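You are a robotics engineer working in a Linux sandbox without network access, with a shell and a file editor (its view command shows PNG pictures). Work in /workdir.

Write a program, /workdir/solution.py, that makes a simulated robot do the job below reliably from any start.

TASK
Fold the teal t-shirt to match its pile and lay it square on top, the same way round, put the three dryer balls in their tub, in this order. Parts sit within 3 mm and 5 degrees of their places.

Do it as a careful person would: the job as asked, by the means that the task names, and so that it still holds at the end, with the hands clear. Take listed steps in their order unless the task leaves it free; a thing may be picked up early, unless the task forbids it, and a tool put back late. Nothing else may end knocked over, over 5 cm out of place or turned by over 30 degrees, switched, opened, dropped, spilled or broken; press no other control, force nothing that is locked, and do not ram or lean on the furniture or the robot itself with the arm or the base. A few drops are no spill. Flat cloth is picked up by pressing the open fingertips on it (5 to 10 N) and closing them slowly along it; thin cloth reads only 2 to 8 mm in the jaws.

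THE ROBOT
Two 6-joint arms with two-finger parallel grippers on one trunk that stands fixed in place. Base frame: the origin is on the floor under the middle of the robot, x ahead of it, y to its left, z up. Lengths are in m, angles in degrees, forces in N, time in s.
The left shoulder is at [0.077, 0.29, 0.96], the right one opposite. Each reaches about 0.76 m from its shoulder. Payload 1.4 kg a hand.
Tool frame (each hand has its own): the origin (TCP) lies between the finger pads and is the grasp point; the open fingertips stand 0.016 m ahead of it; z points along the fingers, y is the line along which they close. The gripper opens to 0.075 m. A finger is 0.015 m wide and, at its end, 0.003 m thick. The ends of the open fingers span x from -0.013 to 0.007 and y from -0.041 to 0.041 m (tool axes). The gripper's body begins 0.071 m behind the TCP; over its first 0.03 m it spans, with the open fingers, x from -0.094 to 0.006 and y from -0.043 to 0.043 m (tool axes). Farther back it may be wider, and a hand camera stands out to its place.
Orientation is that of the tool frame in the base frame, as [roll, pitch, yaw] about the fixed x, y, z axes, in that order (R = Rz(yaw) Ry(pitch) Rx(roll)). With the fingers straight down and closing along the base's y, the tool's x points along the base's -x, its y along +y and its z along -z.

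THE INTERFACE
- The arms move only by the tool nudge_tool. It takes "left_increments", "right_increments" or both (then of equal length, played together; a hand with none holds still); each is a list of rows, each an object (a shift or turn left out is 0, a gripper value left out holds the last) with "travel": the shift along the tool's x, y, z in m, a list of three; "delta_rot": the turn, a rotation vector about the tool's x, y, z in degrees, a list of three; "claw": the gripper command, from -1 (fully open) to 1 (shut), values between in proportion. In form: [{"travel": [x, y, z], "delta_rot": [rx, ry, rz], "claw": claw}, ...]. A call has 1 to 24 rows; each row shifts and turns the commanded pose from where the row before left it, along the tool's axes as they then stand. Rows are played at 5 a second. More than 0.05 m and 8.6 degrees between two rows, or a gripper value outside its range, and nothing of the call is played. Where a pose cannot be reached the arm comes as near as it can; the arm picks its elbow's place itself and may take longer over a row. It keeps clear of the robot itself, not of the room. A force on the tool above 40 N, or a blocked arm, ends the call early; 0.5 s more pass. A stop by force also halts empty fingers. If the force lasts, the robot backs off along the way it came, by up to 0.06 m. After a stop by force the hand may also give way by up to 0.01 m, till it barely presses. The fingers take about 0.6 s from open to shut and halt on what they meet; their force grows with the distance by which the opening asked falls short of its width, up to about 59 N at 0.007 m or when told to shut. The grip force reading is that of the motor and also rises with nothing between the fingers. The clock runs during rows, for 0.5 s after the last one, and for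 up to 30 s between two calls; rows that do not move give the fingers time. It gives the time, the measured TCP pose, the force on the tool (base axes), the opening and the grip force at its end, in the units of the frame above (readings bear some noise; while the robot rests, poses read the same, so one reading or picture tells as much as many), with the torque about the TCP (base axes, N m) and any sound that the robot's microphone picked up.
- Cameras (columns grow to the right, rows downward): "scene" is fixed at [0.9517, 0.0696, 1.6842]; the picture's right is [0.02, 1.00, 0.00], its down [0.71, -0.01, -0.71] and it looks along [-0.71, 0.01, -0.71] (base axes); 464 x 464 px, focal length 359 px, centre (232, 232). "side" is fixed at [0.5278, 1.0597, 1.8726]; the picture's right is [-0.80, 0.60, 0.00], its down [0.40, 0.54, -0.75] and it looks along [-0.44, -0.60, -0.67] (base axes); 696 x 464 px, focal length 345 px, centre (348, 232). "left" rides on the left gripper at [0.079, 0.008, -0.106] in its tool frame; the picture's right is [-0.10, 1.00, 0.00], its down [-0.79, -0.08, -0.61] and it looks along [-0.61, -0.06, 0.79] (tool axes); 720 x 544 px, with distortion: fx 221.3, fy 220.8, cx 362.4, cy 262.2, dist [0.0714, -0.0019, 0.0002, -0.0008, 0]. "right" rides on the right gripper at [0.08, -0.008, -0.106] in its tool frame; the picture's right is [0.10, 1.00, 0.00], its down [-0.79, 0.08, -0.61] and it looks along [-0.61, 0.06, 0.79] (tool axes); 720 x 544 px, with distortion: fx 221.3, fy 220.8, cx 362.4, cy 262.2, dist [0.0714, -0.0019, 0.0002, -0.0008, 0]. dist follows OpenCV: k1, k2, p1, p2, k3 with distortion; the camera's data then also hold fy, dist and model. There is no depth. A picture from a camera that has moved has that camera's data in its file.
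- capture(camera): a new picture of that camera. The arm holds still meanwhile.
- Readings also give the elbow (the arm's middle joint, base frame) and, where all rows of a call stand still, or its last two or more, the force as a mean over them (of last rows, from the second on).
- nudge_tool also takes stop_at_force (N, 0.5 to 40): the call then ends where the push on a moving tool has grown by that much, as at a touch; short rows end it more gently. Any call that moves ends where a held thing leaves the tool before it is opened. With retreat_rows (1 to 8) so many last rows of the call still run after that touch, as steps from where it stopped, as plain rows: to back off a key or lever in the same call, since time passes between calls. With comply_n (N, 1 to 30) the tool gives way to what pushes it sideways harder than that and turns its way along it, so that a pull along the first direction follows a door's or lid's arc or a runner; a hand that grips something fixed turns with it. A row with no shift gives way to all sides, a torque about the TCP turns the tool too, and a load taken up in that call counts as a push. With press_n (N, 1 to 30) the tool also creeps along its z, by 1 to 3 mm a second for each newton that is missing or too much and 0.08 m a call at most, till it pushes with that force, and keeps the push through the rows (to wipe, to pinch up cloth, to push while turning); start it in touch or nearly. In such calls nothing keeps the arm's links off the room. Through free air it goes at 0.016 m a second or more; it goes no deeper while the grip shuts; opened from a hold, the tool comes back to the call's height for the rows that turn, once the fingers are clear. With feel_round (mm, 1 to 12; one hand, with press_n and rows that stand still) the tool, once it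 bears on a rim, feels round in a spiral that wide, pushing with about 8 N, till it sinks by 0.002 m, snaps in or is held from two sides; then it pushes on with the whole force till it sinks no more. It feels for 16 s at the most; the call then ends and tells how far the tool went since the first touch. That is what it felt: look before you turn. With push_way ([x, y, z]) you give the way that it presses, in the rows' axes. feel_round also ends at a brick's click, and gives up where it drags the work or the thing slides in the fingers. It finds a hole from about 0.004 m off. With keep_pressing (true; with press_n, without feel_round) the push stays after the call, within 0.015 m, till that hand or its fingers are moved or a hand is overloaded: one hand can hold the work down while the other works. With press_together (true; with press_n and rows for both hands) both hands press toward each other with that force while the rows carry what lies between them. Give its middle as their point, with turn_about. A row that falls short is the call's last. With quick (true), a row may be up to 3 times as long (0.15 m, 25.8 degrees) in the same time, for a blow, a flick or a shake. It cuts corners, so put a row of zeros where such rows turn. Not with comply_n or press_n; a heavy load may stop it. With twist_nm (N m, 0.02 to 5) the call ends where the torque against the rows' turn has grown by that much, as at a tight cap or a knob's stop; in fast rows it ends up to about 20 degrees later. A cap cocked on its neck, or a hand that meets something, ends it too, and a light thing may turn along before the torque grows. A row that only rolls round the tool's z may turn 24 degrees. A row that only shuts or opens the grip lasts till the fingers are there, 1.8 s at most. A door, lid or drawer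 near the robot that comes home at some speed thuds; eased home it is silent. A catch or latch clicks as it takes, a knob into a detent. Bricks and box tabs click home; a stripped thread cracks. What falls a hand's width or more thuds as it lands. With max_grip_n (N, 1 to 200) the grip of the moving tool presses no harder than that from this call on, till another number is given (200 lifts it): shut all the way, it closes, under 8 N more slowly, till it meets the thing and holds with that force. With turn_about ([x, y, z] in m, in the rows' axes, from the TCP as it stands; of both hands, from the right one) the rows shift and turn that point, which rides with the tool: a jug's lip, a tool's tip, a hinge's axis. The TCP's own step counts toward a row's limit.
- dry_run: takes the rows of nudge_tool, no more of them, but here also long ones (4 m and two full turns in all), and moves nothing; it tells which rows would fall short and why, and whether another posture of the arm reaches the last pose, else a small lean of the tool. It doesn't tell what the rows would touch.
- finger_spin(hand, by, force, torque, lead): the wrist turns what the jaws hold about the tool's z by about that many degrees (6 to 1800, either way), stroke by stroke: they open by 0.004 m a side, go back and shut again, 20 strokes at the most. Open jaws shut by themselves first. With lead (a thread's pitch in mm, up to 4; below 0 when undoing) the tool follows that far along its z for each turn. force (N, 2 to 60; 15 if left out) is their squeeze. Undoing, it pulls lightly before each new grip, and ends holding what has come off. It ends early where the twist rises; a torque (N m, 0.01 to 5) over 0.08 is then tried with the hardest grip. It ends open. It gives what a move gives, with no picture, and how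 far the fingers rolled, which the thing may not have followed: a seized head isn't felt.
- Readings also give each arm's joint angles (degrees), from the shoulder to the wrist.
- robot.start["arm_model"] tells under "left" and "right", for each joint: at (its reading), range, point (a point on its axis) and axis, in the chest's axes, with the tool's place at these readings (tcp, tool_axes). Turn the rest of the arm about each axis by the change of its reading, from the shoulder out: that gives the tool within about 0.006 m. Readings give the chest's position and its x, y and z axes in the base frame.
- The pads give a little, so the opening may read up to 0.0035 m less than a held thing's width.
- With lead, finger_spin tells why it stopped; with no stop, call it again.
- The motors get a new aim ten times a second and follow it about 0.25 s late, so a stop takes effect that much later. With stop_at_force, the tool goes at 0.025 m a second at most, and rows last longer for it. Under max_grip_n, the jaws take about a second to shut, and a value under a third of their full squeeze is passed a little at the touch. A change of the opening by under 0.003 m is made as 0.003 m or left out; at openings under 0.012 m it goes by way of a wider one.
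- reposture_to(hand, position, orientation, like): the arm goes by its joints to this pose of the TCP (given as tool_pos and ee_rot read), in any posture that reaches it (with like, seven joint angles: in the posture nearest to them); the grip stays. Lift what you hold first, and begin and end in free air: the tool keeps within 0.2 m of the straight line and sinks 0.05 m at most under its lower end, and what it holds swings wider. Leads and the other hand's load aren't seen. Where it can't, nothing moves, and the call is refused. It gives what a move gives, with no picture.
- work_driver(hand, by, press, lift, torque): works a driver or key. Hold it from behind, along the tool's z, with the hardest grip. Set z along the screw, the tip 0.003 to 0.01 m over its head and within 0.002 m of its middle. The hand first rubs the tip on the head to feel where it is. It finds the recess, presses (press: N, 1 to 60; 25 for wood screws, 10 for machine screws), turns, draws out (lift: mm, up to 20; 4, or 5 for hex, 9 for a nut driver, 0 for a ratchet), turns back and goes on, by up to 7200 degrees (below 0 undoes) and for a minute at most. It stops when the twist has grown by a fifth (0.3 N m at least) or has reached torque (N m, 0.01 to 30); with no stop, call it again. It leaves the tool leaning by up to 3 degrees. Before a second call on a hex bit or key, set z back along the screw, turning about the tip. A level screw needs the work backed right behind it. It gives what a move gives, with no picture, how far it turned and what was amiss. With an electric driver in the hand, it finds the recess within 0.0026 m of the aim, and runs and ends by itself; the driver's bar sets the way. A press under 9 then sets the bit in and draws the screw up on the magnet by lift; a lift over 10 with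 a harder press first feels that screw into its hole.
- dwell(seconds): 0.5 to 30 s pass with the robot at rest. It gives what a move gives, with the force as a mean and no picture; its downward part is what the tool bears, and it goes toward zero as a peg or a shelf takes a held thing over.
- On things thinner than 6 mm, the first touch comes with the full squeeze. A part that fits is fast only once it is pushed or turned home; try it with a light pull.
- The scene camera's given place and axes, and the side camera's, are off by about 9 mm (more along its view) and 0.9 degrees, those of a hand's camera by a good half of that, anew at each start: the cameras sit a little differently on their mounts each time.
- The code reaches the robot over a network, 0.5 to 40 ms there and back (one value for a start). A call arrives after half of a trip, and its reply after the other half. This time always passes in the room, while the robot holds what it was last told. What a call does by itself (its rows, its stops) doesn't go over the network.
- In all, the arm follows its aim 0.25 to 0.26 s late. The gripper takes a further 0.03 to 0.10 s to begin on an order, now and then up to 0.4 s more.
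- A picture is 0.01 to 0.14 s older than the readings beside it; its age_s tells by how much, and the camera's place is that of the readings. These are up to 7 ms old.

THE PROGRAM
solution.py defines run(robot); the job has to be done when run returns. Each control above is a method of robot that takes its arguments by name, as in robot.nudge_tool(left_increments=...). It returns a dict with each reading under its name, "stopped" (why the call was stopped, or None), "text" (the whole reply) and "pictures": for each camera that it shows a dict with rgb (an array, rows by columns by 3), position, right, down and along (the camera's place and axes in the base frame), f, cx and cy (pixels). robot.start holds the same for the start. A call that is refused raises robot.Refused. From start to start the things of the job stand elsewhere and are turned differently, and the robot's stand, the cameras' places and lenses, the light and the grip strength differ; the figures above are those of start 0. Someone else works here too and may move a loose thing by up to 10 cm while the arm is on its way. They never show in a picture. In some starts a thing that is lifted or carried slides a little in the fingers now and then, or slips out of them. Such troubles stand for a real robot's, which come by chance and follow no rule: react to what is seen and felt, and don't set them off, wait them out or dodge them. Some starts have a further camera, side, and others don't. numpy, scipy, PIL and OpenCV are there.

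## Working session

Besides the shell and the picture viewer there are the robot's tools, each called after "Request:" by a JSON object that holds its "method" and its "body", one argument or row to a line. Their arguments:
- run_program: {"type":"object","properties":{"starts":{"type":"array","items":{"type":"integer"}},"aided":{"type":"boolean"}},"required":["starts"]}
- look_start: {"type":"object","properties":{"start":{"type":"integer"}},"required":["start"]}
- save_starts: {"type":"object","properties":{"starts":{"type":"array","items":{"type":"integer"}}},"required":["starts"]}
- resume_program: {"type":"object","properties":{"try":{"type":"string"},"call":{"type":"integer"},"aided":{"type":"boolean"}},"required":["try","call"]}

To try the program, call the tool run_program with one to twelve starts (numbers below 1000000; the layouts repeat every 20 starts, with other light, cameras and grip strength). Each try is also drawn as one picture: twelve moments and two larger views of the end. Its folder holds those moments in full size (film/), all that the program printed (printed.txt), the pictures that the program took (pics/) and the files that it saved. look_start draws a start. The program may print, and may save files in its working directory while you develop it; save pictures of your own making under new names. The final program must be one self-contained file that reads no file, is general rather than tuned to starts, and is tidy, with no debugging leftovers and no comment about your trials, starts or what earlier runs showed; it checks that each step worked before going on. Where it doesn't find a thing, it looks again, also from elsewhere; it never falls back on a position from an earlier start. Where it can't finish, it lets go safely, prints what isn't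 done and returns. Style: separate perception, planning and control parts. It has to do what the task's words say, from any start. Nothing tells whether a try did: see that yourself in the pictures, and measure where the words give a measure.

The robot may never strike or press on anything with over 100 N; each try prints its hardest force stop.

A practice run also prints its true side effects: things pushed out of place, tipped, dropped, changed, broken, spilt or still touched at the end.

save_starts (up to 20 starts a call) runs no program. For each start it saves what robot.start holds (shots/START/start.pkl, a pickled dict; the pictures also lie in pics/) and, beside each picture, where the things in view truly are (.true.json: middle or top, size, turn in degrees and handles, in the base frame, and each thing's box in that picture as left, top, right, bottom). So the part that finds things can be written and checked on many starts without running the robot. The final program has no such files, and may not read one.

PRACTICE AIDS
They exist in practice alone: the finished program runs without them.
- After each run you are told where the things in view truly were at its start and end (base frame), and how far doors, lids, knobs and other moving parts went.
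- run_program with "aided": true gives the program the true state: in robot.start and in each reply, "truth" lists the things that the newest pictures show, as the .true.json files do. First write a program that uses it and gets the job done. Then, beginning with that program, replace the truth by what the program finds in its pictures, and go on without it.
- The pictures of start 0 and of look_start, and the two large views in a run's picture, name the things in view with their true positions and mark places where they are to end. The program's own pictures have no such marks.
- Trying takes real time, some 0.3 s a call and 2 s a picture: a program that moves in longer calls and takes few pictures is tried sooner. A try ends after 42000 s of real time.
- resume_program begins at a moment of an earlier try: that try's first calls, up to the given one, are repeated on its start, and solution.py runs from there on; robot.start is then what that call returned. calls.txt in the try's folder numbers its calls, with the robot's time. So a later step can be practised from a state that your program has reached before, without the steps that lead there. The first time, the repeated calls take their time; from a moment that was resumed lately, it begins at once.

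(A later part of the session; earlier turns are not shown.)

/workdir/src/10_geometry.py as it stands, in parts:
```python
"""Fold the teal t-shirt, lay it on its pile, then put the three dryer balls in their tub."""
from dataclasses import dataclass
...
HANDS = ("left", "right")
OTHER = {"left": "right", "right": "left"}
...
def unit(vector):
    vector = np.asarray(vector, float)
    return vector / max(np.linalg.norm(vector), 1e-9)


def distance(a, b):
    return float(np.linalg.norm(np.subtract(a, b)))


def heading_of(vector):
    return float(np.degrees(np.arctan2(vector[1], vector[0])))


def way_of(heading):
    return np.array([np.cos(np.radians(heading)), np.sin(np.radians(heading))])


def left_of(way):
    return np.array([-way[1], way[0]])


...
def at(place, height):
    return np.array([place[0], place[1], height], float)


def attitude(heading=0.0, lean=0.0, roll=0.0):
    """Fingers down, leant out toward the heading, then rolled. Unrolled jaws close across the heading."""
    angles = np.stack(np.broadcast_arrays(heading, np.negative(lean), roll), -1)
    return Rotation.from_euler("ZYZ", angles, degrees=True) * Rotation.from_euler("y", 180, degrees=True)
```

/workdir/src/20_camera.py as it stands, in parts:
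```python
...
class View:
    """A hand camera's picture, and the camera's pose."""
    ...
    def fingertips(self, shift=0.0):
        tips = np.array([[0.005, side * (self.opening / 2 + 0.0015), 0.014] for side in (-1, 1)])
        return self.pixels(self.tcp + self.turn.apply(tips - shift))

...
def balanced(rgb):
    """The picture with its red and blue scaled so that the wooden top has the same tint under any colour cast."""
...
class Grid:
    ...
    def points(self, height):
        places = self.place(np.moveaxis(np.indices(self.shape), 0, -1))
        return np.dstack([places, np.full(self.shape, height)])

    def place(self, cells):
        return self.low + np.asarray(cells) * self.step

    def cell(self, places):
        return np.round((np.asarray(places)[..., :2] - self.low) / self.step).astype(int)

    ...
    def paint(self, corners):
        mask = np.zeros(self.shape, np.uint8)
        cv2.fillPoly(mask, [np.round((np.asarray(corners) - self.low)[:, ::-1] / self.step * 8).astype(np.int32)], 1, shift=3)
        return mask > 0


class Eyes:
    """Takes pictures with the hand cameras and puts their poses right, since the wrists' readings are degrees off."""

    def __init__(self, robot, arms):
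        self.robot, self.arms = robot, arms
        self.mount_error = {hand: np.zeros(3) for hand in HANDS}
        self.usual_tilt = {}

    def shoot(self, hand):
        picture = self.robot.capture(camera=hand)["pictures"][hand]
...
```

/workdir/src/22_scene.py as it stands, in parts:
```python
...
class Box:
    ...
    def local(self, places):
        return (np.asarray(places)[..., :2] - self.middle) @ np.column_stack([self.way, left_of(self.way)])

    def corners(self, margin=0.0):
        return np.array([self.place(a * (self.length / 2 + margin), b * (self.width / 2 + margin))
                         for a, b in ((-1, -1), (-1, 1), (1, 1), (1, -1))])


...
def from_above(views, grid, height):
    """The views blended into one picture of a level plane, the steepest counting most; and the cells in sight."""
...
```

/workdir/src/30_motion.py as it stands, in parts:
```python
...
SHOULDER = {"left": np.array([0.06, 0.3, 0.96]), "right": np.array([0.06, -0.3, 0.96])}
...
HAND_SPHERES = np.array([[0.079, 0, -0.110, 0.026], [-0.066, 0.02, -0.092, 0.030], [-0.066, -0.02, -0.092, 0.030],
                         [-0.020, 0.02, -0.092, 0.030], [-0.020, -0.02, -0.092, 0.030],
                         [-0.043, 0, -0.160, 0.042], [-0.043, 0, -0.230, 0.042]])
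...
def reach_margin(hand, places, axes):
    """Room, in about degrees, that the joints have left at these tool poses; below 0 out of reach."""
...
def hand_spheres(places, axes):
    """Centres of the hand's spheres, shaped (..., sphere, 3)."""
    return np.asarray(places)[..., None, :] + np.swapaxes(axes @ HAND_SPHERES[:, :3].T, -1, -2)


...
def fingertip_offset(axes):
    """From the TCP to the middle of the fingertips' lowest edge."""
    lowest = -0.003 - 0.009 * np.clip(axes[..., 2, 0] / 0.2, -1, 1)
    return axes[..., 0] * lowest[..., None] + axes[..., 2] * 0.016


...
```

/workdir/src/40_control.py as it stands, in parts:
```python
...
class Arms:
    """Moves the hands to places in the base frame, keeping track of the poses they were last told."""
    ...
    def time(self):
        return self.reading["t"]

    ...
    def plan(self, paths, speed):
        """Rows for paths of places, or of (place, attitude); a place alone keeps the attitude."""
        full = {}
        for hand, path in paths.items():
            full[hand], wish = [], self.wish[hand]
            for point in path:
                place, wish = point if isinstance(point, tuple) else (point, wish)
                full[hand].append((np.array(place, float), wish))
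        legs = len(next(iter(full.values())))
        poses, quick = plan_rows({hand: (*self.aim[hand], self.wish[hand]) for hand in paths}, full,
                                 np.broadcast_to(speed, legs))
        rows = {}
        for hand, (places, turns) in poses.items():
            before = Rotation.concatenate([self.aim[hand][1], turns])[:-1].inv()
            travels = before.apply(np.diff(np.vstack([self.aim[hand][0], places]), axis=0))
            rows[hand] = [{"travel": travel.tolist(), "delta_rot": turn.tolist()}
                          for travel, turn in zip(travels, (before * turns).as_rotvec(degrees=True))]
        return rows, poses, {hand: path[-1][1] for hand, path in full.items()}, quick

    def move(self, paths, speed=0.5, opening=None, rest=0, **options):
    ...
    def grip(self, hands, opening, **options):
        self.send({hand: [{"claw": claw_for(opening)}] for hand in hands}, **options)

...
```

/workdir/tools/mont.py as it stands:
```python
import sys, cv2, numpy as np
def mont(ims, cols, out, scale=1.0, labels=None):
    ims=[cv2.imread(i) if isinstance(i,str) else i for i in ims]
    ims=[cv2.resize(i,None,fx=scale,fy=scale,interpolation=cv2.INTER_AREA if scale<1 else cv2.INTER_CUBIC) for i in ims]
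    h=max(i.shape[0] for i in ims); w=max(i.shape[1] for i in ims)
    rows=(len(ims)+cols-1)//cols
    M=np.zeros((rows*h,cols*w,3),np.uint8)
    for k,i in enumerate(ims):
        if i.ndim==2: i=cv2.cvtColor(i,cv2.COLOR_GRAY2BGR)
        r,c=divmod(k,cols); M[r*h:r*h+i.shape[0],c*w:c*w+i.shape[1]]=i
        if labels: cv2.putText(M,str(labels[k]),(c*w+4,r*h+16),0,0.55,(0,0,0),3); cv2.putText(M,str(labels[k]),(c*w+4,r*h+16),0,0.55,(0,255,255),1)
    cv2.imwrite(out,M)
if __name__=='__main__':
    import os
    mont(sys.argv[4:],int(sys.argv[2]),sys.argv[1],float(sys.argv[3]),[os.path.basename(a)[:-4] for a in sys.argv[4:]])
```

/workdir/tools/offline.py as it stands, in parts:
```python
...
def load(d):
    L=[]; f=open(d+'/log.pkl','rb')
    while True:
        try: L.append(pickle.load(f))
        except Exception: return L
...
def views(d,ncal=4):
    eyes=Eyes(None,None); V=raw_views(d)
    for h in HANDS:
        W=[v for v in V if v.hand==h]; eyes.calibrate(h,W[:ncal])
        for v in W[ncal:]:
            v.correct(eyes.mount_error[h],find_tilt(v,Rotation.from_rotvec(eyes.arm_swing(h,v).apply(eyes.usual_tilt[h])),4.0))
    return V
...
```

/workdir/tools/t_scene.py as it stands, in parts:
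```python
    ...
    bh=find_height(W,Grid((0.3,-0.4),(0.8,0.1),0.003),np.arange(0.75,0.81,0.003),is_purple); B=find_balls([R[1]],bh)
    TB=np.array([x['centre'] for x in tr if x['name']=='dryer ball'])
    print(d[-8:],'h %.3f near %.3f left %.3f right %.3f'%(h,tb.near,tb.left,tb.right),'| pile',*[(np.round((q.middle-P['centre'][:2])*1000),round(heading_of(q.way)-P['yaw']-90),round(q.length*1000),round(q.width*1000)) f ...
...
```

View /workdir/view/a.png

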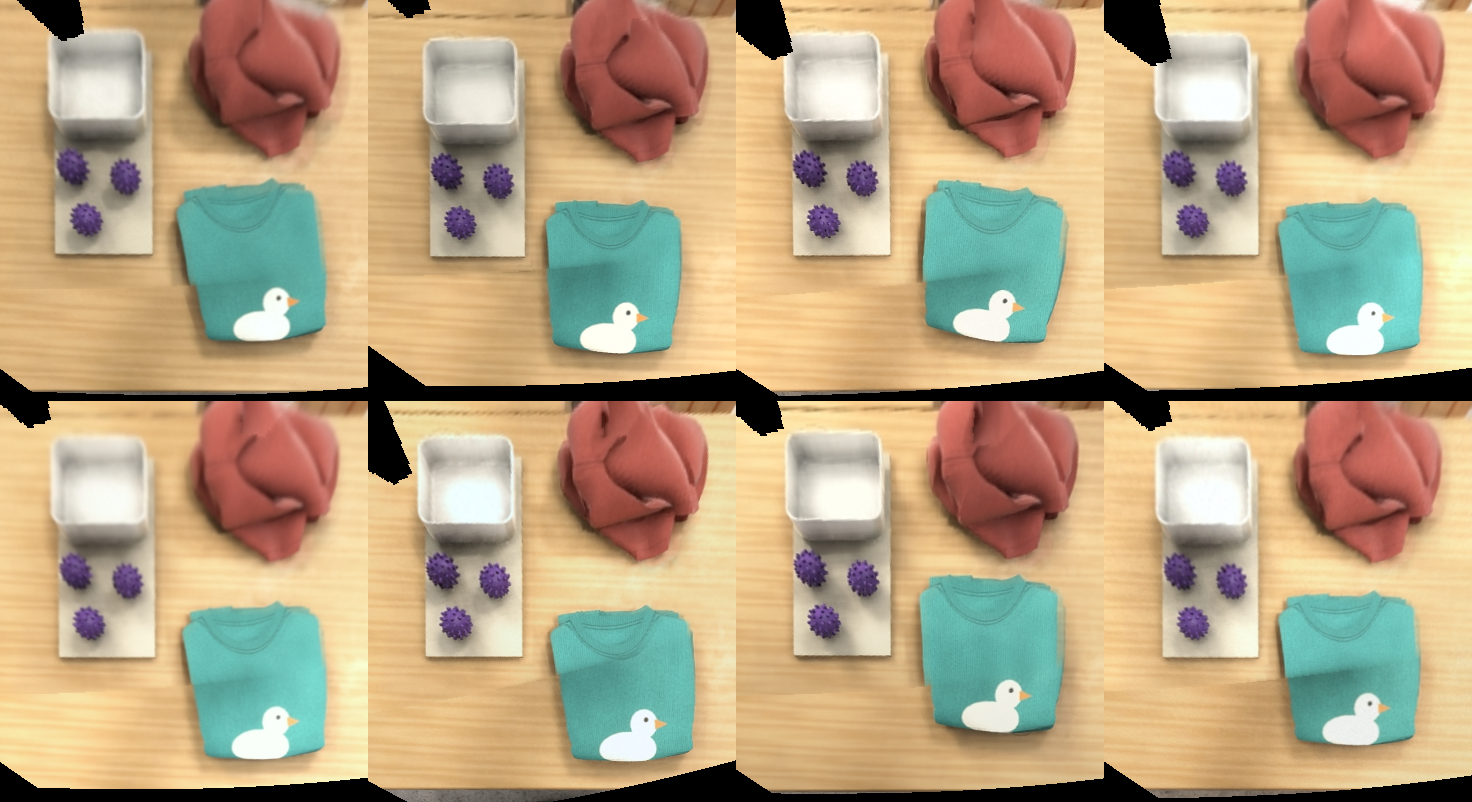

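```bash
cd /workdir
cat start0/pics/000_left.json; python - <<'E'
exec(open('/workdir/tools/offline.py').read())
L=load('/workdir/runs/006_start0'); print(L[0].keys()); 
for e in L[1:3]: print(e['name'],e.keys(), e['text'][:900])
import collections
for d in sorted(glob.glob('/workdir/runs/005_start*'))[:3]:
  L=pickle.load(open(d+'/log.pkl','rb'))
  print(L[3].keys())
  break
E
cat runs/005_start0/printed.txt | tail -40
```

```text
{"position": [0.2265, 0.1444, 1.0923], "right": [0.0933, 0.9956, 0.001], "down": [0.7841, -0.0741, 0.6162], "along": [0.6136, -0.0567, -0.7876], "f": 221.3, "cx": 362.4, "cy": 262.2, "fy": 220.8, "dist": [0.0714, -0.0019, 0.0002, -0.0008, 0], "model": "radial", "age_s": 0.04}dict_keys(['name', 'stopped', 'text', 't', 'left_tool_pos', 'left_ee_rot', 'left_force', 'left_moment', 'left_gripper_width', 'left_finger_force', 'left_joint angles', 'left_elbow', 'right_tool_pos', 'right_ee_rot', 'right_force', 'right_moment', 'right_gripper_width', 'right_finger_force', 'right_joint angles', 'right_elbow', 'chest position', 'chest axes', 'truth', 'arm_model'])
nudge_tool dict_keys(['stopped', 'text', 't', 'left_tool_pos', 'left_ee_rot', 'left_force', 'left_moment', 'left_gripper_width', 'left_finger_force', 'left_joint angles', 'left_elbow', 'right_tool_pos', 'right_ee_rot', 'right_force', 'right_moment', 'right_gripper_width', 'right_finger_force', 'right_joint angles', 'right_elbow', "left joints allow a turn about the tool's z of", "right joints allow a turn about the tool's z of", 'chest position', 'chest axes', 'truth', 'name', 'args', 'real', 'n', 'stack']) t: 1.2
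left_tool_pos: [0.313, 0.2705, 0.9901]
left_ee_rot: [179.7, 2.7, -179.8]
left_force: [1.7, -0.7, 1.1]
left_moment: [0.02, 0.01, 0.03]
left_gripper_width: 0.075
left_finger_force: 0.0
left_joint angles: [6.0, 3.3, 0.0, 98.5, 75.5, 90.6, 6.2]
left_elbow: [0.095, 0.2961, 1.2243]
right_tool_pos: [0.3084, -0.3285, 0.9917]
right_ee_rot: [179.9, 3.1, 179.9]
right_force: [-2.2, 0.8, -1.8]
right_moment: [0.04, 0.0, -0.01]
right_gripper_width: 0.075
right_finger_force: 0.1
right_joint angles: [-5.8, 2.0, 0.0, 99.4, 75.6, 89.6, -5.7]
right_elbow: [0.089, -0.303, 1.2239]
left joints allow a turn about the tool's z of: [130.0, -120.0]
right joints allow a turn about the tool's z of: [130.0, -120.0]
chest position: [0.0, 0.0002, 0.9598]
chest axes: [[1.0, 0.0001, 0.0], [-0.0001, 1.0, 0.0], [0.0, 0.0, 1.0]]
capture dict_keys(['stopped', 'text', 'taken', 'truth', 'name', 'args', 'real', 'n', 'stack', 'cam']) taken
dict_keys(['stopped', 'text', 't', 'left_tool_pos', 'left_ee_rot', 'left_force', 'left_moment', 'left_gripper_width', 'left_finger_force', 'left_joint angles', 'left_elbow', 'right_tool_pos', 'right_ee_rot', 'right_force', 'right_moment', 'right_gripper_width', 'right_finger_force', 'right_joint angles', 'right_elbow', "left joints allow a turn about the tool's z of", "right joints allow a turn about the tool's z of", 'chest position', 'chest axes', 'truth', 'name', 'note', 'args', 'real', 'n', 'wall', 'cmd'])
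20 z0.75 t=11.6 real=2 rows=3 l:[0.3808, 0.4406, 0.7559] e=[-19  -9   6] a=3.2 F=[0.2, 1.4, 18.7] w=0.0748 r:[0.2496, -0.1681, 0.7523] e=[-70 -68   2] a=9.9 F=[4.0, -4.3, 23.4] w=0.0746  right hand out of reach, approached as far as the arm can: row 1 (row 1: the arm would meet the robot's body; short by 0.005 m and 0.0 degrees)
21 z0.745 t=12.3 real=2 rows=3 l:[0.3808, 0.4407, 0.7558] e=[-19  -9  11] a=3.2 F=[0.4, 1.6, 19.6] w=0.075 r:[0.2497, -0.1681, 0.7523] e=[-70 -68   7] a=9.9 F=[3.7, -4.2, 23.1] w=0.0746  right hand out of reach, approached as far as the arm can: row 1 (row 1: the arm would meet the robot's body; short by 0.005 m and 0.0 degrees)
22 z0.74 t=13.1 real=2 rows=3 l:[0.3808, 0.4407, 0.7555] e=[-19  -9  15] a=3.2 F=[-1.6, 0.4, 21.9] w=0.075 r:[0.2497, -0.1681, 0.7523] e=[-70 -68  12] a=9.9 F=[3.3, -4.8, 23.2] w=0.0746  right hand out of reach, approached as far as the arm can: row 1 (row 1: the arm would meet the robot's body; short by 0.004 m and 0.0 degrees)
27 up t=14.6 real=4 rows=4 l:[0.3886, 0.4365, 0.9007] e=[-11 -14 -29] a=3.5 F=[-1.3, -0.3, -3.5] w=0.075 r:[0.2679, -0.1714, 0.9026] e=[-52 -71 -17] a=10.6 F=[-1.4, 0.1, -3.9] w=0.075 
28 overheap t=15.7 real=3 rows=3 l:[0.4055, 0.1845, 0.9031] e=[-15 -16 -27] a=2.7 F=[-12.2, 3.6, -1.9] w=0.075 r:[0.2936, -0.1528, 1.1094] e=[ -6 -73 -51] a=14.8 F=[3.0, -0.3, -2.9] w=0.075  right hand out of reach, approached as far as the arm can: row 3 (row 3: joint 4 at its end (1 is at the shoulder); short by 0.034 m and 7.0 degrees)
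29 heap t=16.7 real=32 rows=2 l:[0.4028, 0.1849, 0.8073] e=[-18 -15 -25] a=2.8 F=[1.9, -0.7, 3.1] w=0.075 
30 shut t=18.8 real=128 rows=1 l:[0.4016, 0.1869, 0.8058] e=[-19 -13 -26] a=3.1 F=[1.0, 0.7, 1.0] w=0.0085 
31 lift t=21.0 real=138 rows=8 l:[0.438, 0.089, 1.394] e=[ 18 -11 -36] a=4.8 F=[2.6, -3.1, 6.2] w=0.0078 
   TRUTH hang {'centre': [0.485, 0.063, 1.34], 'own_corners': [[0.532, 0.078, 1.229], [0.49, 0.023, 1.329], [0.508, 0.059, 1.231], [0.538, -0.001, 1.22]], 'neck': [0.457, 0.089, 1.248], 'lies_open': 0.12, 'top_z': 1.446}
35 lay t=25.0 real=383 rows=17 l:[0.4029, 0.5194, 0.7813] e=[-17 -21  -9] a=3.1 F=[-2.7, -4.8, 7.6] w=0.0077 
36 open t=26.8 real=72 rows=1 l:[0.4018, 0.5162, 0.7895] e=[-18 -24  -1] a=3.7 F=[-1.0, 0.2, 0.4] w=0.049 
37 rise t=28.4 real=41 rows=5 l:[0.3049, 0.285, 1.1408] e=[  5 -15 -19] a=2.9 F=[-3.4, 3.3, -6.5] w=0.049 
   TRUTH laid0 {'centre': [0.422, 0.447, 0.764], 'own_corners': [[0.414, 0.414, 0.742], [0.472, 0.43, 0.785], [0.393, 0.377, 0.741], [0.526, 0.336, 0.744]], 'neck': [0.308, 0.407, 0.746], 'lies_open': 0.23, 'top_z': 0.817}
42 to t=29.7 real=5 rows=3 l:[0.487, 0.2971, 0.9092] e=[-16 -14 -41] a=3.1 F=[11.8, -0.9, 1.8] w=0.049  left hand out of reach, approached as far as the arm can: row 3 (row 3: joint 4 at its end (1 is at the shoulder); short by 0.008 m and 1.0 degrees)
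43 above t=30.4 real=2 rows=1 l:[0.4711, 0.3162, 0.8308] e=[-22 -12 -25] a=1.6 F=[5.0, -0.1, 2.3] w=0.049 
45 down t=31.4 real=14 rows=2 l:[0.4764, 0.3145, 0.7573] e=[-16 -14  -7] a=0.6 F=[6.5, -0.5, 8.4] w=0.049 
46 press t=37.0 real=182 rows=8 l:[0.4763, 0.3232, 0.757] e=[-16  -5  -7] a=2.8 F=[-1.7, 0.6, 10.7] w=0.0031 
48 lift t=39.6 real=96 rows=10 l:[0.431, 0.1243, 1.4095] e=[ 11  24 -20] a=3.8 F=[-5.7, 4.2, -12.5] w=0.0031 
   TRUTH hang {'centre': [0.461, 0.12, 1.166], 'own_corners': [[0.459, 0.029, 1.071], [0.485, 0.201, 0.907], [0.474, 0.089, 0.978], [0.465, 0.143, 1.446]], 'neck': [0.372, 0.123, 1.225], 'lies_open': 0.13, 'top_z': 1.451}
52 lay t=43.7 real=119 rows=17 l:[0.4138, 0.525, 0.7613] e=[ -6 -15 -29] a=3.5 F=[-10.3, -7.3, 4.1] w=0.0031 
53 open t=45.1 real=40 rows=1 l:[0.4142, 0.5237, 0.7628] e=[ -6 -16 -27] a=3.6 F=[0.3, 0.1, -0.4] w=0.0491 
54 rise t=46.6 real=30 rows=5 l:[0.3044, 0.3128, 1.1404] e=[  4  13 -20] a=3.3 F=[-4.7, 1.6, -8.3] w=0.0491 
   TRUTH laid1 {'centre': [0.426, 0.312, 0.759], 'own_corners': [[0.453, 0.177, 0.777], [0.417, 0.134, 0.742], [0.46, 0.143, 0.741], [0.477, 0.522, 0.751]], 'neck': [0.346, 0.36, 0.742], 'lies_open': 0.33, 'top_z': 0.806}
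59 to t=48.0 real=3 rows=3 l:[0.4519, 0.126, 0.9261] e=[ -7   8 -24] a=3.6 F=[-12.6, 4.9, -5.3] w=0.0491 
60 above t=48.7 real=2 rows=1 l:[0.4506, 0.1366, 0.8393] e=[ -5  -1 -17] a=3.1 F=[2.3, -2.9, 2.5] w=0.0491 
62 down t=49.7 real=14 rows=2 l:[0.451, 0.1336, 0.761] e=[-5 -4 -3] a=2.9 F=[1.6, -0.3, 6.8] w=0.0491 
63 press t=61.9 real=359 rows=8 l:[0.4517, 0.137, 0.7594] e=[-4 -1 -5] a=1.9 F=[1.4, 1.4, 11.4] w=0.0043 
65 lift t=64.3 real=44 rows=9 l:[0.4203, 0.1074, 1.3954] e=[  0   7 -35] a=2.5 F=[-3.7, 4.6, -12.3] w=0.0041 
   TRUTH hang {'centre': [0.437, 0.1, 1.137], 'own_corners': [[0.476, 0.068, 0.893], [0.481, 0.03, 1.077], [0.436, 0.098, 1.411], [0.361, 0.113, 0.917]], 'neck': [0.452, 0.031, 1.154], 'lies_open': 0.12, 'top_z': 1.42}
69 lay t=68.4 real=80 rows=17 l:[0.421, 0.5304, 0.7631] e=[  1 -10 -27] a=1.6 F=[-7.1, -6.4, 4.4] w=0.0041 
70 open t=69.9 real=30 rows=1 l:[0.4211, 0.5297, 0.7644] e=[  1 -10 -26] a=1.7 F=[0.4, 0.4, 0.8] w=0.0485 
71 rise t=71.5 real=20 rows=5 l:[0.3001, 0.2995, 1.1342] e=[  0  -1 -26] a=1.2 F=[-3.0, 1.9, -7.0] w=0.0485 
   TRUTH laid2 {'centre': [0.456, 0.297, 0.755], 'own_corners': [[0.477, 0.067, 0.742], [0.426, 0.208, 0.778], [0.436, 0.518, 0.753], [0.4, 0.159, 0.741]], 'neck': [0.369, 0.28, 0.749], 'lies_open': 0.4, 'top_z': 0.795}
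76 to t=73.0 real=3 rows=4 l:[0.4547, 0.0899, 0.9421] e=[-25  34  -8] a=3.4 F=[14.0, -6.3, 2.6] w=0.0485  left hand out of reach, approached as far as the arm can: row 4 (row 4: joint 4 at its end (1 is at the shoulder); short by 0.05 m and 4.0 degrees)
77 above t=73.8 real=2 rows=1 l:[0.4526, 0.1071, 0.8531] e=[-25  31  -3] a=3.7 F=[-3.4, 0.3, 2.1] w=0.0485 
79 down t=74.8 real=6 rows=2 l:[0.462, 0.1035, 0.7671] e=[-16  28   3] a=3.9 F=[-5.1, 2.0, 2.6] w=0.0485 
80 press t=77.9 real=56 rows=8 l:[0.4642, 0.1024, 0.7571] e=[-14  26  -7] a=4.1 F=[-1.6, 2.5, 10.7] w=0.0022 
82 lift t=80.6 real=40 rows=10 l:[0.4248, 0.1065, 1.4004] e=[  5   6 -30] a=2.0 F=[-5.4, 2.4, -13.3] w=0.0022 
   TRUTH hang {'centre': [0.44, 0.092, 1.131], 'own_corners': [[0.439, 0.102, 1.391], [0.398, 0.129, 1.152], [0.454, 0.164, 0.921], [0.478, 0.107, 1.074]], 'neck': [0.461, 0.067, 0.979], 'lies_open': 0.11, 'top_z': 1.431}
wall 16:14:53
```

```bash
cd /workdir; cat > tools/mock.py <<'E'
"""Offline stand-in for the robot: kinematics, one-layer cloth, flat renderer. exec after src."""
from scipy.spatial import Delaunay
import scipy.sparse as sp
M_HALF=np.array([(0,0),(0.165,0),(0.165,0.27),(0.215,0.25),(0.26,0.343),(0.15,0.42),(0.07,0.45),(0.04,0.437),(0,0.433)])
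M_POLY=np.vstack([M_HALF,(M_HALF[1:-1]*[-1,1])[::-1]])
class MockCloth:
    def __init__(s,rng):
        pts=[]
        for a,b in zip(M_POLY,np.roll(M_POLY,-1,0)):
            n=max(1,round(np.linalg.norm(b-a)/0.022)); pts+=list(a+(b-a)*np.arange(n)[:,None]/n)
        c=M_POLY.astype(np.float32)
        for j,v in enumerate(np.arange(0.019,0.45,0.019)):
            for u in np.arange(-0.264,0.27,0.022)+0.011*(j%2):
                if cv2.pointPolygonTest(c,(u,v),True)>0.012: pts.append((u,v))
        s.uv=uv=np.array(pts); T=Delaunay(uv).simplices
        e1,e2=uv[T[:,1]]-uv[T[:,0]],uv[T[:,2]]-uv[T[:,0]]; ar=e1[:,0]*e2[:,1]-e1[:,1]*e2[:,0]
        s.T=T=T[np.array([cv2.pointPolygonTest(c,tuple(uv[t].mean(0)),True)>0 for t in T])&(ar>1e-6)]
        E={}
        for t in T:
            for i in range(3): E.setdefault(tuple(sorted((t[i],t[(i+1)%3]))),[]).append(t[(i+2)%3])
        e=np.array(list(E)); n=len(uv); s.n=n
        s.D=sp.csr_matrix((np.r_[np.ones(len(e)),-np.ones(len(e))],(np.r_[0:len(e),0:len(e)],np.r_[e[:,0],e[:,1]])),(len(e),n)); s.Dt=s.D.T.tocsr()
        s.rest=np.linalg.norm(s.D@uv,axis=1); s.k=120.; B=np.zeros((n,n))
        for (a,b),o in E.items():
            if len(o)==2:
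                idx=[a,b,*o]; w=np.linalg.svd(np.vstack([uv[idx].T,np.ones(4)*0.02]))[2][-1]; B[np.ix_(idx,idx)]+=np.outer(w,w)
        s.K=s.k*(s.Dt@s.D).toarray()+0.12*B; s.Ks=sp.csr_matrix(s.K); s.pins={}; s.factor()
        s.v=np.zeros((n,3)); s.landed=np.zeros(n); s.t=0; s.pile=None; s.quiet=0; s.r=np.zeros((n,3))
        s.corners=[np.linalg.norm(uv-q,axis=1).argmin() for q in ((-0.165,0),(0.165,0),(0.26,0.343),(-0.26,0.343))]; s.neck=np.linalg.norm(uv-(0,0.433),axis=1).argmin()
        m=uv[T].mean(1); s.duck=(np.hypot(m[:,0]/0.045,(m[:,1]-0.235)/0.04)<1)
    def put(s,at_,ang,up):
        q=(s.uv-[0,0.225])*[1 if up else -1,1]; w=way_of(ang); s.x=np.c_[at_+q[:,1:]*w-q[:,:1]*left_of(w),np.full(s.n,0.742)]
    def heap(s,rng,at_):
        R=Rotation.random(random_state=rng.integers(1e6)); w=way_of(rng.uniform(0,360)); q=(s.uv-[0,0.225])@np.c_[w,left_of(w)]
        s.x=np.c_[at_+np.c_[0.07*np.sin(q[:,0]/0.075),0.07*np.sin(q[:,1]/0.075+1)]@np.c_[way_of(rng.uniform(0,360))][[0,1]].repeat(2,1)*0+np.c_[0.08*np.sin(q[:,0]/0.085),0.08*np.sin(q[:,1]/0.085+1)],0.745+0.04*rng.random(s.n)]
        for i in range(120): s.step({})
    def factor(s):
        d=np.ones(s.n)
        for idx in s.pins.values(): d[idx]+=5000
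        s.d=d; s.Ai=np.linalg.inv(s.K+np.diag(d)).astype(np.float32)
    def floor(s,x):
        f=np.where((x[:,0]>0.22)&(abs(x[:,1])<0.6)&(x[:,2]>0.715),0.742,0.0)
        if s.pile is not None:
            l=abs(s.pile.local(x)); f=np.where((l[:,0]<s.pile.length/2+0.005)&(l[:,1]<s.pile.width/2+0.005)&(x[:,2]>0.76),0.783,f)
        return f
    def step(s,targets,dt=0.01):
        s.t+=dt; x0=s.x; y=x0+s.v*dt*(1-1.2*dt); y[:,2]-=9.81*dt*dt; base=y-x0; x=y.copy(); f=s.floor(x0); pin=np.zeros((s.n,3)); free=np.ones(s.n,bool)
        for h,idx in s.pins.items(): pin[idx]=5000*(targets[h]-x0[idx]); x[idx]=targets[h]; free[idx]=False
        Kx0=s.Ks@x0; gap=f-x0[:,2]; near=free&(gap>-0.01); x[:,2]=np.maximum(x[:,2],f); slow=near&(gap>-1e-4); x[slow]=(x0+s.v*dt)[slow]
        for it in range(7):
            d=s.D@x; l=np.linalg.norm(d,axis=1,keepdims=True); rhs=base+pin+s.k*(s.Dt@(d*(s.rest[:,None]/np.maximum(l,1e-6))))-Kx0
            g=rhs-s.Ks@(x-x0); push=np.where(near,np.maximum(gap-g[:,2],0),0); tn=np.hypot(g[:,0],g[:,1])+1e-12
            r=np.c_[-g[:,:2]*np.minimum(1,0.7*push/tn)[:,None],push]; x=x0+s.Ai@(rhs+r).astype(np.float32)
        x[:,2]=np.where(free,np.maximum(x[:,2],f),x[:,2]); side=(x[:,2]<0.715)&(x[:,0]>0.218); x[side,0]=0.218
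        s.v=(x-x0)/dt; s.x=x; s.landed[x[:,2]>f+0.012]=s.t
class MockRobot:
    class Refused(Exception): pass
    def __init__(s,seed,state='heap',slips=()):
        s.rng=rng=np.random.default_rng(seed); s.t=0; s.awake=0; s.cloth=c=MockCloth(rng); s.warn=[]; s.film=[]; s.slips=list(slips); s.calls=0
        s.pile=c.pile=Box(np.array([rng.uniform(0.368,0.427),rng.uniform(-0.388,-0.365)]),way_of(rng.uniform(-7,8)),0.228,0.202,0.781)
        if state=='heap': c.heap(rng,np.array([0.42,0.21]))
        else: c.put(np.array([0.45,0.19]),180+rng.uniform(-4,4),state=='up')
        s.balls=[np.array(b) for b in ((0.55,-0.11,0.773),(0.535,-0.19,0.773),(0.47,-0.13,0.773))]; s.tub=np.array([0.675,-0.15]); s.held={}
        s.cmd={'left':[np.array([0.306,0.137,0.986]),attitude()],'right':[np.array([0.254,-0.477,0.985]),attitude()]}; s.w={h:0.075 for h in HANDS}; s.claw={h:-1 for h in HANDS}
        s.pos={h:s.cmd[h][0].copy() for h in HANDS}; s.still=9; u,v=np.meshgrid(np.arange(720)+0.5,np.arange(544)+0.5)
        K=np.array([[221.3,0,362.4],[0,220.8,262.2],[0,0,1]]); s.dist=[0.0714,-0.0019,0,0,0]
        s.flat=np.c_[cv2.undistortPoints(np.c_[u.ravel(),v.ravel()].reshape(-1,1,2),K,np.array(s.dist)).reshape(-1,2),np.ones(u.size)].astype(np.float32)
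        s.start=s.read(); s.start['pictures']={h:s.render(h) for h in HANDS}
    def say(s,m):
        if m not in [w[1] for w in s.warn[-6:]]: s.warn.append((round(s.t,1),m))
    def truth(s):
        c=s.cloth; return [dict(name='teal t-shirt',own_corners=c.x[c.corners].round(3).tolist(),neck=c.x[c.neck].round(3).tolist(),centre=c.x.mean(0).round(3).tolist(),lies_open=0,top_z=0.75)]+[dict(name='dryer ball',centre=b.tolist()) for b in s.balls]+[dict(name='folded teal t-shirt',centre=[*s.pile.middle,0.771],yaw=heading_of(s.pile.way)-90,size=[0.215,0.244,0.021])]
    def read(s,stopped=None,text=''):
        r=dict(t=round(s.t,2),stopped=stopped,text=text,pictures={},truth=s.truth())
        for h in HANDS: r.update({h+'_tool_pos':s.pos[h].round(4).tolist(),h+'_ee_rot':s.cmd[h][1].as_euler('xyz',degrees=True).tolist(),h+'_gripper_width':s.w[h],h+'_force':(600*(s.pos[h]-s.cmd[h][0])).tolist(),h+'_finger_force':0})
        return r
    def tip(s,h): return s.pos[h]+fingertip_offset(s.cmd[h][1].as_matrix())
    def settle(s):
        for h in HANDS:
            p,R=s.cmd[h]; s.pos[h]=p.copy(); t=s.tip(h); l=abs(s.pile.local(t)); fl=0.781 if l[0]<0.114 and l[1]<0.101 else 0.741 if t[0]>0.22 else 0
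            if fl-t[2]>0.03: s.say(h+' presses hard')
            s.pos[h][2]+=max(0,fl-t[2])
        c=s.cloth
        if len(c.pins)==2:
            g=np.linalg.norm(c.uv[c.pins['left']][:,None]-c.uv[c.pins['right']],axis=-1).min()*1.04; d=s.tip('left')-s.tip('right'); ex=np.linalg.norm(d)-g
            if ex>0: s.pos['left']-=unit(d)*ex/2; s.pos['right']+=unit(d)*ex/2
            if ex>0.05: s.say('overstretched')
        S={h:hand_spheres(s.pos[h],s.cmd[h][1].as_matrix()) for h in HANDS}; r=HAND_SPHERES[:,3]
        if (np.linalg.norm(S['left'][:,None]-S['right'],axis=-1)-r[:,None]-r).min()<0: s.say('hands meet')
        for h in HANDS:
            l=abs(s.pile.local(S[h])); fl=np.where((l[:,0]<0.13)&(l[:,1]<0.12),0.781,np.where(S[h][:,0]>0.2,0.74,0))
            if (S[h][:,2]-r<fl).any(): s.say(h+' body on table/pile')
            for i,b in enumerate(s.balls):
                if s.held.get(h)!=i and min((np.linalg.norm(S[h]-b,axis=1)-r).min(),np.linalg.norm(s.tip(h)-b)+(1 if s.w[h]>0.055 else 0))<0.025: s.say(h+' hits ball')
            o=OTHER[h]; w=S[o][-1]; el=(SHOULDER[o]+w)/2+[0,0,np.sqrt(max(0.26**2-(distance(w,SHOULDER[o])/2)**2,0))]
            arm=np.vstack([np.linspace(SHOULDER[o],el,6),np.linspace(el,w,6)])
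            if (np.linalg.norm(S[h][:,None]-arm,axis=-1)-r[:,None]).min()<0.045: s.say(h+' hand meets other arm')
            if h in s.held: s.balls[s.held[h]]=s.pos[h].copy()
    def run_for(s,secs,before=None):
        s.settle(); c=s.cloth; now={h:s.tip(h) for h in HANDS}; before=before or now; n=round(secs/0.01)
        for i in range(n):
            s.t+=0.01; s.still=0 if c.pins else s.still+0.01
            if s.still<1.0:
                s.awake+=0.01; c.step({h:before[h]+(now[h]-before[h])*(i+1)/n for h in c.pins})
        if c.pins:
            for b in s.balls:
                if np.linalg.norm(c.x-b,axis=1).min()<0.025: s.say('cloth on ball')
    def jaw(s,h,claw):
        want=(1-claw)/2*0.075; c=s.cloth; old=s.w[h]
        if want>old+0.002:
            if h in c.pins: del c.pins[h]; c.factor()
            if h in s.held: b=s.balls[s.held.pop(h)]; b[2]=0.776
            s.w[h]=want
        elif want<old and h not in c.pins and h not in s.held:
            s.w[h]=want; t=s.tip(h); j=s.cmd[h][1].apply([0,1,0]); d=c.x-t; a=d@j; side=np.linalg.norm((d-a[:,None]*j)[:,:2],axis=1)
            for i,b in enumerate(s.balls):
                if distance(b,s.pos[h])<0.018 and want<0.045: s.held[h]=i; s.w[h]=0.0485
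            got=np.flatnonzero((abs(a)<old/2+0.004)&(side<0.0125)&(d[:,2]>-0.005)&(d[:,2]<0.06))
            if want<0.004 and len(got):
                c.pins[h]=got; c.factor(); s.w[h]=0.004; s.drag={**getattr(s,'drag',{}),h:c.x[got].mean(0)}; return True
    def nudge_tool(s,left_increments=None,right_increments=None,quick=False,**o):
        rows={h:r for h,r in zip(HANDS,(left_increments,right_increments)) if r}; n={len(r) for r in rows.values()}; s.calls+=1
        if len(n)!=1 or not 1<=max(n)<=24: raise s.Refused('row count')
        for r in sum(rows.values(),[]):
            if np.linalg.norm(r.get('travel',0))>0.05*(3 if quick else 1) or np.linalg.norm(r.get('delta_rot',0))>8.6*(3 if quick else 1) or abs(r.get('claw',0))>1: raise s.Refused(f'row too long {r}')
        for i in range(max(n)):
            before={h:s.tip(h) for h in HANDS}; secs=0.2
            for h in rows:
                r=rows[h][i]; p,R=s.cmd[h]; p=p+R.apply(r.get('travel',[0,0,0])); R=R*Rotation.from_rotvec(r.get('delta_rot',[0,0,0]),degrees=True)
                if reach_margin(h,p,R.as_matrix())<-2.5: s.say(f'{h} out of reach {p.round(2)}'); s.run_for(0.5); return s.read(None,'out of reach')
                s.cmd[h]=[p,R]
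                if 'claw' in r:
                    if s.jaw(h,r['claw']): before[h]=s.drag[h]
                    if 'travel' not in r: secs=1.8 if r['claw']>0.9 else 0.8
            s.run_for(secs,before)
            if s.slips and s.awake>s.slips[0] and s.cloth.pins and min(s.pos[h][2] for h in s.cloth.pins)>0.8:
                s.slips.pop(0); h=s.rng.choice(list(s.cloth.pins)); del s.cloth.pins[h]; s.cloth.factor(); s.w[h]=0.0; s.say('SLIP '+h)
                s.run_for(0.5); return s.read('the held thing left the tool')
        s.run_for(0.5); return s.read()
    def dwell(s,seconds): s.run_for(seconds); return s.read()
    def top(s,g,lo=0,hi=9):
        c=s.cloth; im=np.zeros(g.shape+(3,),np.uint8); P=((c.x[:,:2]-g.low)[:,::-1]/g.step*8).astype(np.int32); z=c.x[c.T,2].mean(1)
        e1,e2=c.x[c.T[:,1]]-c.x[c.T[:,0]],c.x[c.T[:,2]]-c.x[c.T[:,0]]; up=e1[:,0]*e2[:,1]-e1[:,1]*e2[:,0]>0
        for i in np.argsort(c.landed[c.T].mean(1)+z*0.01):
            if lo<z[i]<hi: cv2.fillConvexPoly(im,P[c.T[i]],(245,245,245) if up[i] and c.duck[i] else (70,170,160) if up[i] else (50,130,122),shift=3)
        return im
    def layers(s):
        g=WORK_AREA; P=g.points(0)[...,:2]; x,y=P[...,0],P[...,1]; A=np.full(g.shape+(3,),(130,128,128),np.uint8); A[(x>0.22)&(x<0.84)&(abs(y)<0.6)]=(222,182,128)
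        A[(x>0.425)&(x<0.755)&(y>-0.23)&(y<-0.07)]=(200,192,168); A[np.hypot(x-0.71,y+0.4)<0.11]=(170,70,60)
        t=s.top(g,0.6,0.775); A[t.any(-1)]=t[t.any(-1)]
        B=np.zeros_like(A); B[g.paint(s.pile.corners())]=(70,170,160); B[np.linalg.norm(P-s.pile.place(-0.085,0),axis=-1)<0.028]=245
        t=s.top(g,0.775,0.82); B[t.any(-1)]=t[t.any(-1)]; B[(abs(x-s.tub[0])<0.07)&(abs(y-s.tub[1])<0.065)]=(225,225,225)
        return A,B
    def render(s,h):
        p,R=s.pos[h],s.cmd[h][1]; k=1 if h=='left' else -1; pos=p+R.apply([0.079,0.008*k,-0.106]); al=unit([-0.61,-0.06*k,0.79]); ri=unit([-0.1*k,1,0]); ri=unit(ri-al*(ri@al)); ax=R.apply(np.array([ri,np.cross(al,ri),al]))
        rays=s.flat@ax.astype(np.float32); im=np.full((544,720,3),(120,128,150),np.uint8); g=WORK_AREA
        for layer,z in zip(s.layers(),(0.742,0.782)):
            t=np.where(rays[:,2]<-0.02,(z-pos[2])/np.minimum(rays[:,2],-0.02),99); q=((pos[:2]+rays[:,:2]*t[:,None]-g.low)/g.step).reshape(544,720,2).astype(np.float32)
            o=cv2.remap(layer,q[...,1],q[...,0],cv2.INTER_NEAREST); im[o.any(-1)]=o[o.any(-1)]
        un=rays/np.linalg.norm(rays,axis=1,keepdims=True)
        for b in s.balls: d=b-pos; im[((un@d)>np.sqrt(max(d@d-0.0235**2,0))).reshape(544,720)]=(95,55,140)
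        pic=dict(rgb=im,position=pos.tolist(),right=ax[0].tolist(),down=ax[1].tolist(),along=ax[2].tolist(),f=221.3,fy=220.8,cx=362.4,cy=262.2,dist=s.dist,age_s=0.05)
        for tip,side in zip(View(pic,p,R,s.w[h]).fingertips(),(-1,1)): cv2.fillPoly(im,[np.round(tip+np.array([(0,0),(120,120),(120,320),(-10,320)])*(side,1)).astype(np.int32)],(25,25,25))
        pic['rgb']=cv2.GaussianBlur(im,(0,0),0.8); return pic
    def snap(s,label=''):
        A,B=s.layers(); A[B.any(-1)]=B[B.any(-1)]; t=s.top(WORK_AREA,0.82); A[t.any(-1)]=t[t.any(-1)]//2+90
        for h in HANDS: cv2.circle(A,tuple(int(q) for q in WORK_AREA.cell(s.tip(h))[::-1]),5,(255,0,0) if h=='left' else (0,0,255),-1 if s.w[h]<0.02 else 1)
        for b in s.balls: cv2.circle(A,tuple(int(q) for q in WORK_AREA.cell(b)[::-1]),12,(95,55,140),-1)
        if not s.film or np.abs(s.last-s.cloth.x).max()>0.02 or label: s.film.append((np.ascontiguousarray(A[::-1,::-1,::-1][20:,30:-60]),f'{s.t:.0f} {label}')); s.last=s.cloth.x.copy()
    def capture(s,camera):
        s.snap()
        return dict(stopped=None,text='taken',truth=s.truth(),pictures={camera:s.render(camera if camera in HANDS else 'left')})
E
python - <<'E'
exec(open('/workdir/tools/offline.py').read()); exec(open('/workdir/tools/mock.py').read())
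t=time.time(); r=MockRobot(1,'down'); print(r.cloth.n,time.time()-t); a=Arms(r); r.snap()
c=r.cloth; P={h:c.x[np.linalg.norm(c.uv-(u,0.41),axis=1).argmin()] for h,u in zip(HANDS,(0.14,-0.14))}; print(P)
a.move({h:[(at(P[h],0.752),attitude(0,5))] for h in HANDS},opening=0.04); a.grip(HANDS,0); r.snap('pinch')
a.move({h:[np.array([0.42,P[h][1],1.2])] for h in HANDS}); r.snap('up'); print(c.x.min(0))
a.move({h:[np.array([0.70,P[h][1],1.18])] for h in HANDS},0.3); r.snap('far'); print(c.x.min(0))
a.move({h:[np.array([0.26,P[h][1],0.8]),np.array([0.245,P[h][1],0.765])] for h in HANDS},0.23); a.grip(HANDS,0.04); r.snap('laid')
tip=c.x[c.corners[2]]+[0,-0.02,0]; a.move({'right':[np.array([0.3,-0.3,1.0])]}); a.move({'left':[at(tip,0.85),at(tip,0.752)]}); a.grip(['left'],0); a.move({'left':[at(tip+[0,-0.13,0],0.88),at(tip+[0,-0.26,0],0.77)]},0.2); a.grip(['left'],0.04); r.snap('fold')
print(time.time()-t,r.awake,r.warn); r2=MockRobot(2); r2.snap()
mont([f for f,_ in r.film+r2.film]+[r2.start['pictures']['left']['rgb'][::2,::2,::-1]],3,'view/a.png',0.8,[l for _,l in r.film+r2.film]+[''])
E
```

```text
415 0.29982829093933105
{'left': array([0.285, 0.047, 0.742]), 'right': array([0.268, 0.311, 0.742])}
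[0.411 0.001 0.793]Traceback (most recent call last):
  File "<stdin>", line 6, in <module>
  File "src", line 625, in move
  File "src", line 614, in plan
  File "src", line 515, in plan_rows
  File "src", line 496, in lean_into_reach
Trouble: the right hand cannot reach [0.47 0.31 1.2 ]
```

View /workdir/view/a.png

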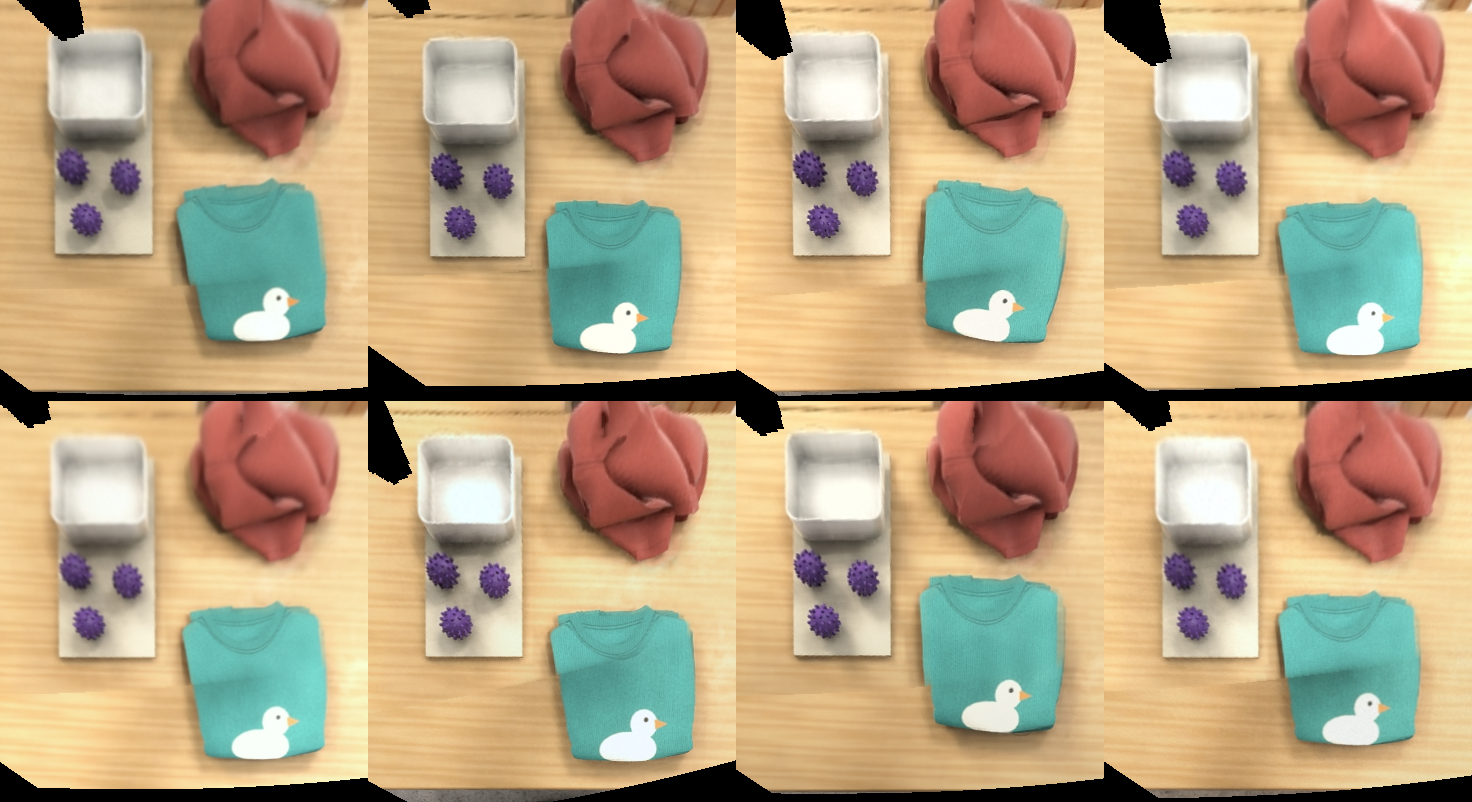

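```bash
cd /workdir; cat > /tmp/t.py <<'E'
exec(open('/workdir/tools/offline.py').read()); exec(open('/workdir/tools/mock.py').read())
t=time.time(); r=MockRobot(1,'down'); print(r.cloth.n,time.time()-t); a=Arms(r); r.snap()
c=r.cloth; P={h:c.x[np.linalg.norm(c.uv-(u,0.41),axis=1).argmin()] for h,u in zip(HANDS,(-0.14,0.14))}; print(P)
a.move({h:[(at(P[h],0.752),attitude(0,5))] for h in HANDS},opening=0.04); a.grip(HANDS,0); r.snap('pinch')
a.move({h:[np.array([0.42,P[h][1],1.2])] for h in HANDS}); r.snap('up'); print(c.x.min(0))
a.move({h:[np.array([0.69,P[h][1],1.18])] for h in HANDS},0.3); r.snap('far'); print(c.x.min(0))
a.move({h:[np.array([0.26,P[h][1],0.8]),np.array([0.245,P[h][1],0.765])] for h in HANDS},0.23); a.grip(HANDS,0.04); r.snap('laid')
tip=c.x[c.corners[3]]+[0,-0.02,0]; a.move({'right':[np.array([0.3,-0.3,1.0])]}); a.move({'left':[at(tip,0.85),at(tip,0.752)]}); a.grip(['left'],0); a.move({'left':[at(tip+[0,-0.13,0],0.88),at(tip+[0,-0.26,0],0.77)]},0.2); a.grip(['left'],0.04); r.snap('fold')
print(time.time()-t,r.awake,r.warn); r2=MockRobot(2); r2.snap()
mont([f for f,_ in r.film+r2.film]+[r2.start['pictures']['left']['rgb'][::2,::2,::-1]],3,'view/a.png',0.7,[l for _,l in r.film+r2.film]+[''])
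E
python /tmp/t.py
```

```text
415 0.2702066898345947
{'left': array([0.268, 0.311, 0.742]), 'right': array([0.285, 0.047, 0.742])}
[0.377 0.015 0.812]
[0.633 0.035 0.784]
2.103206157684326 15.979999999999704 [(18.3, 'cloth on ball')]
```

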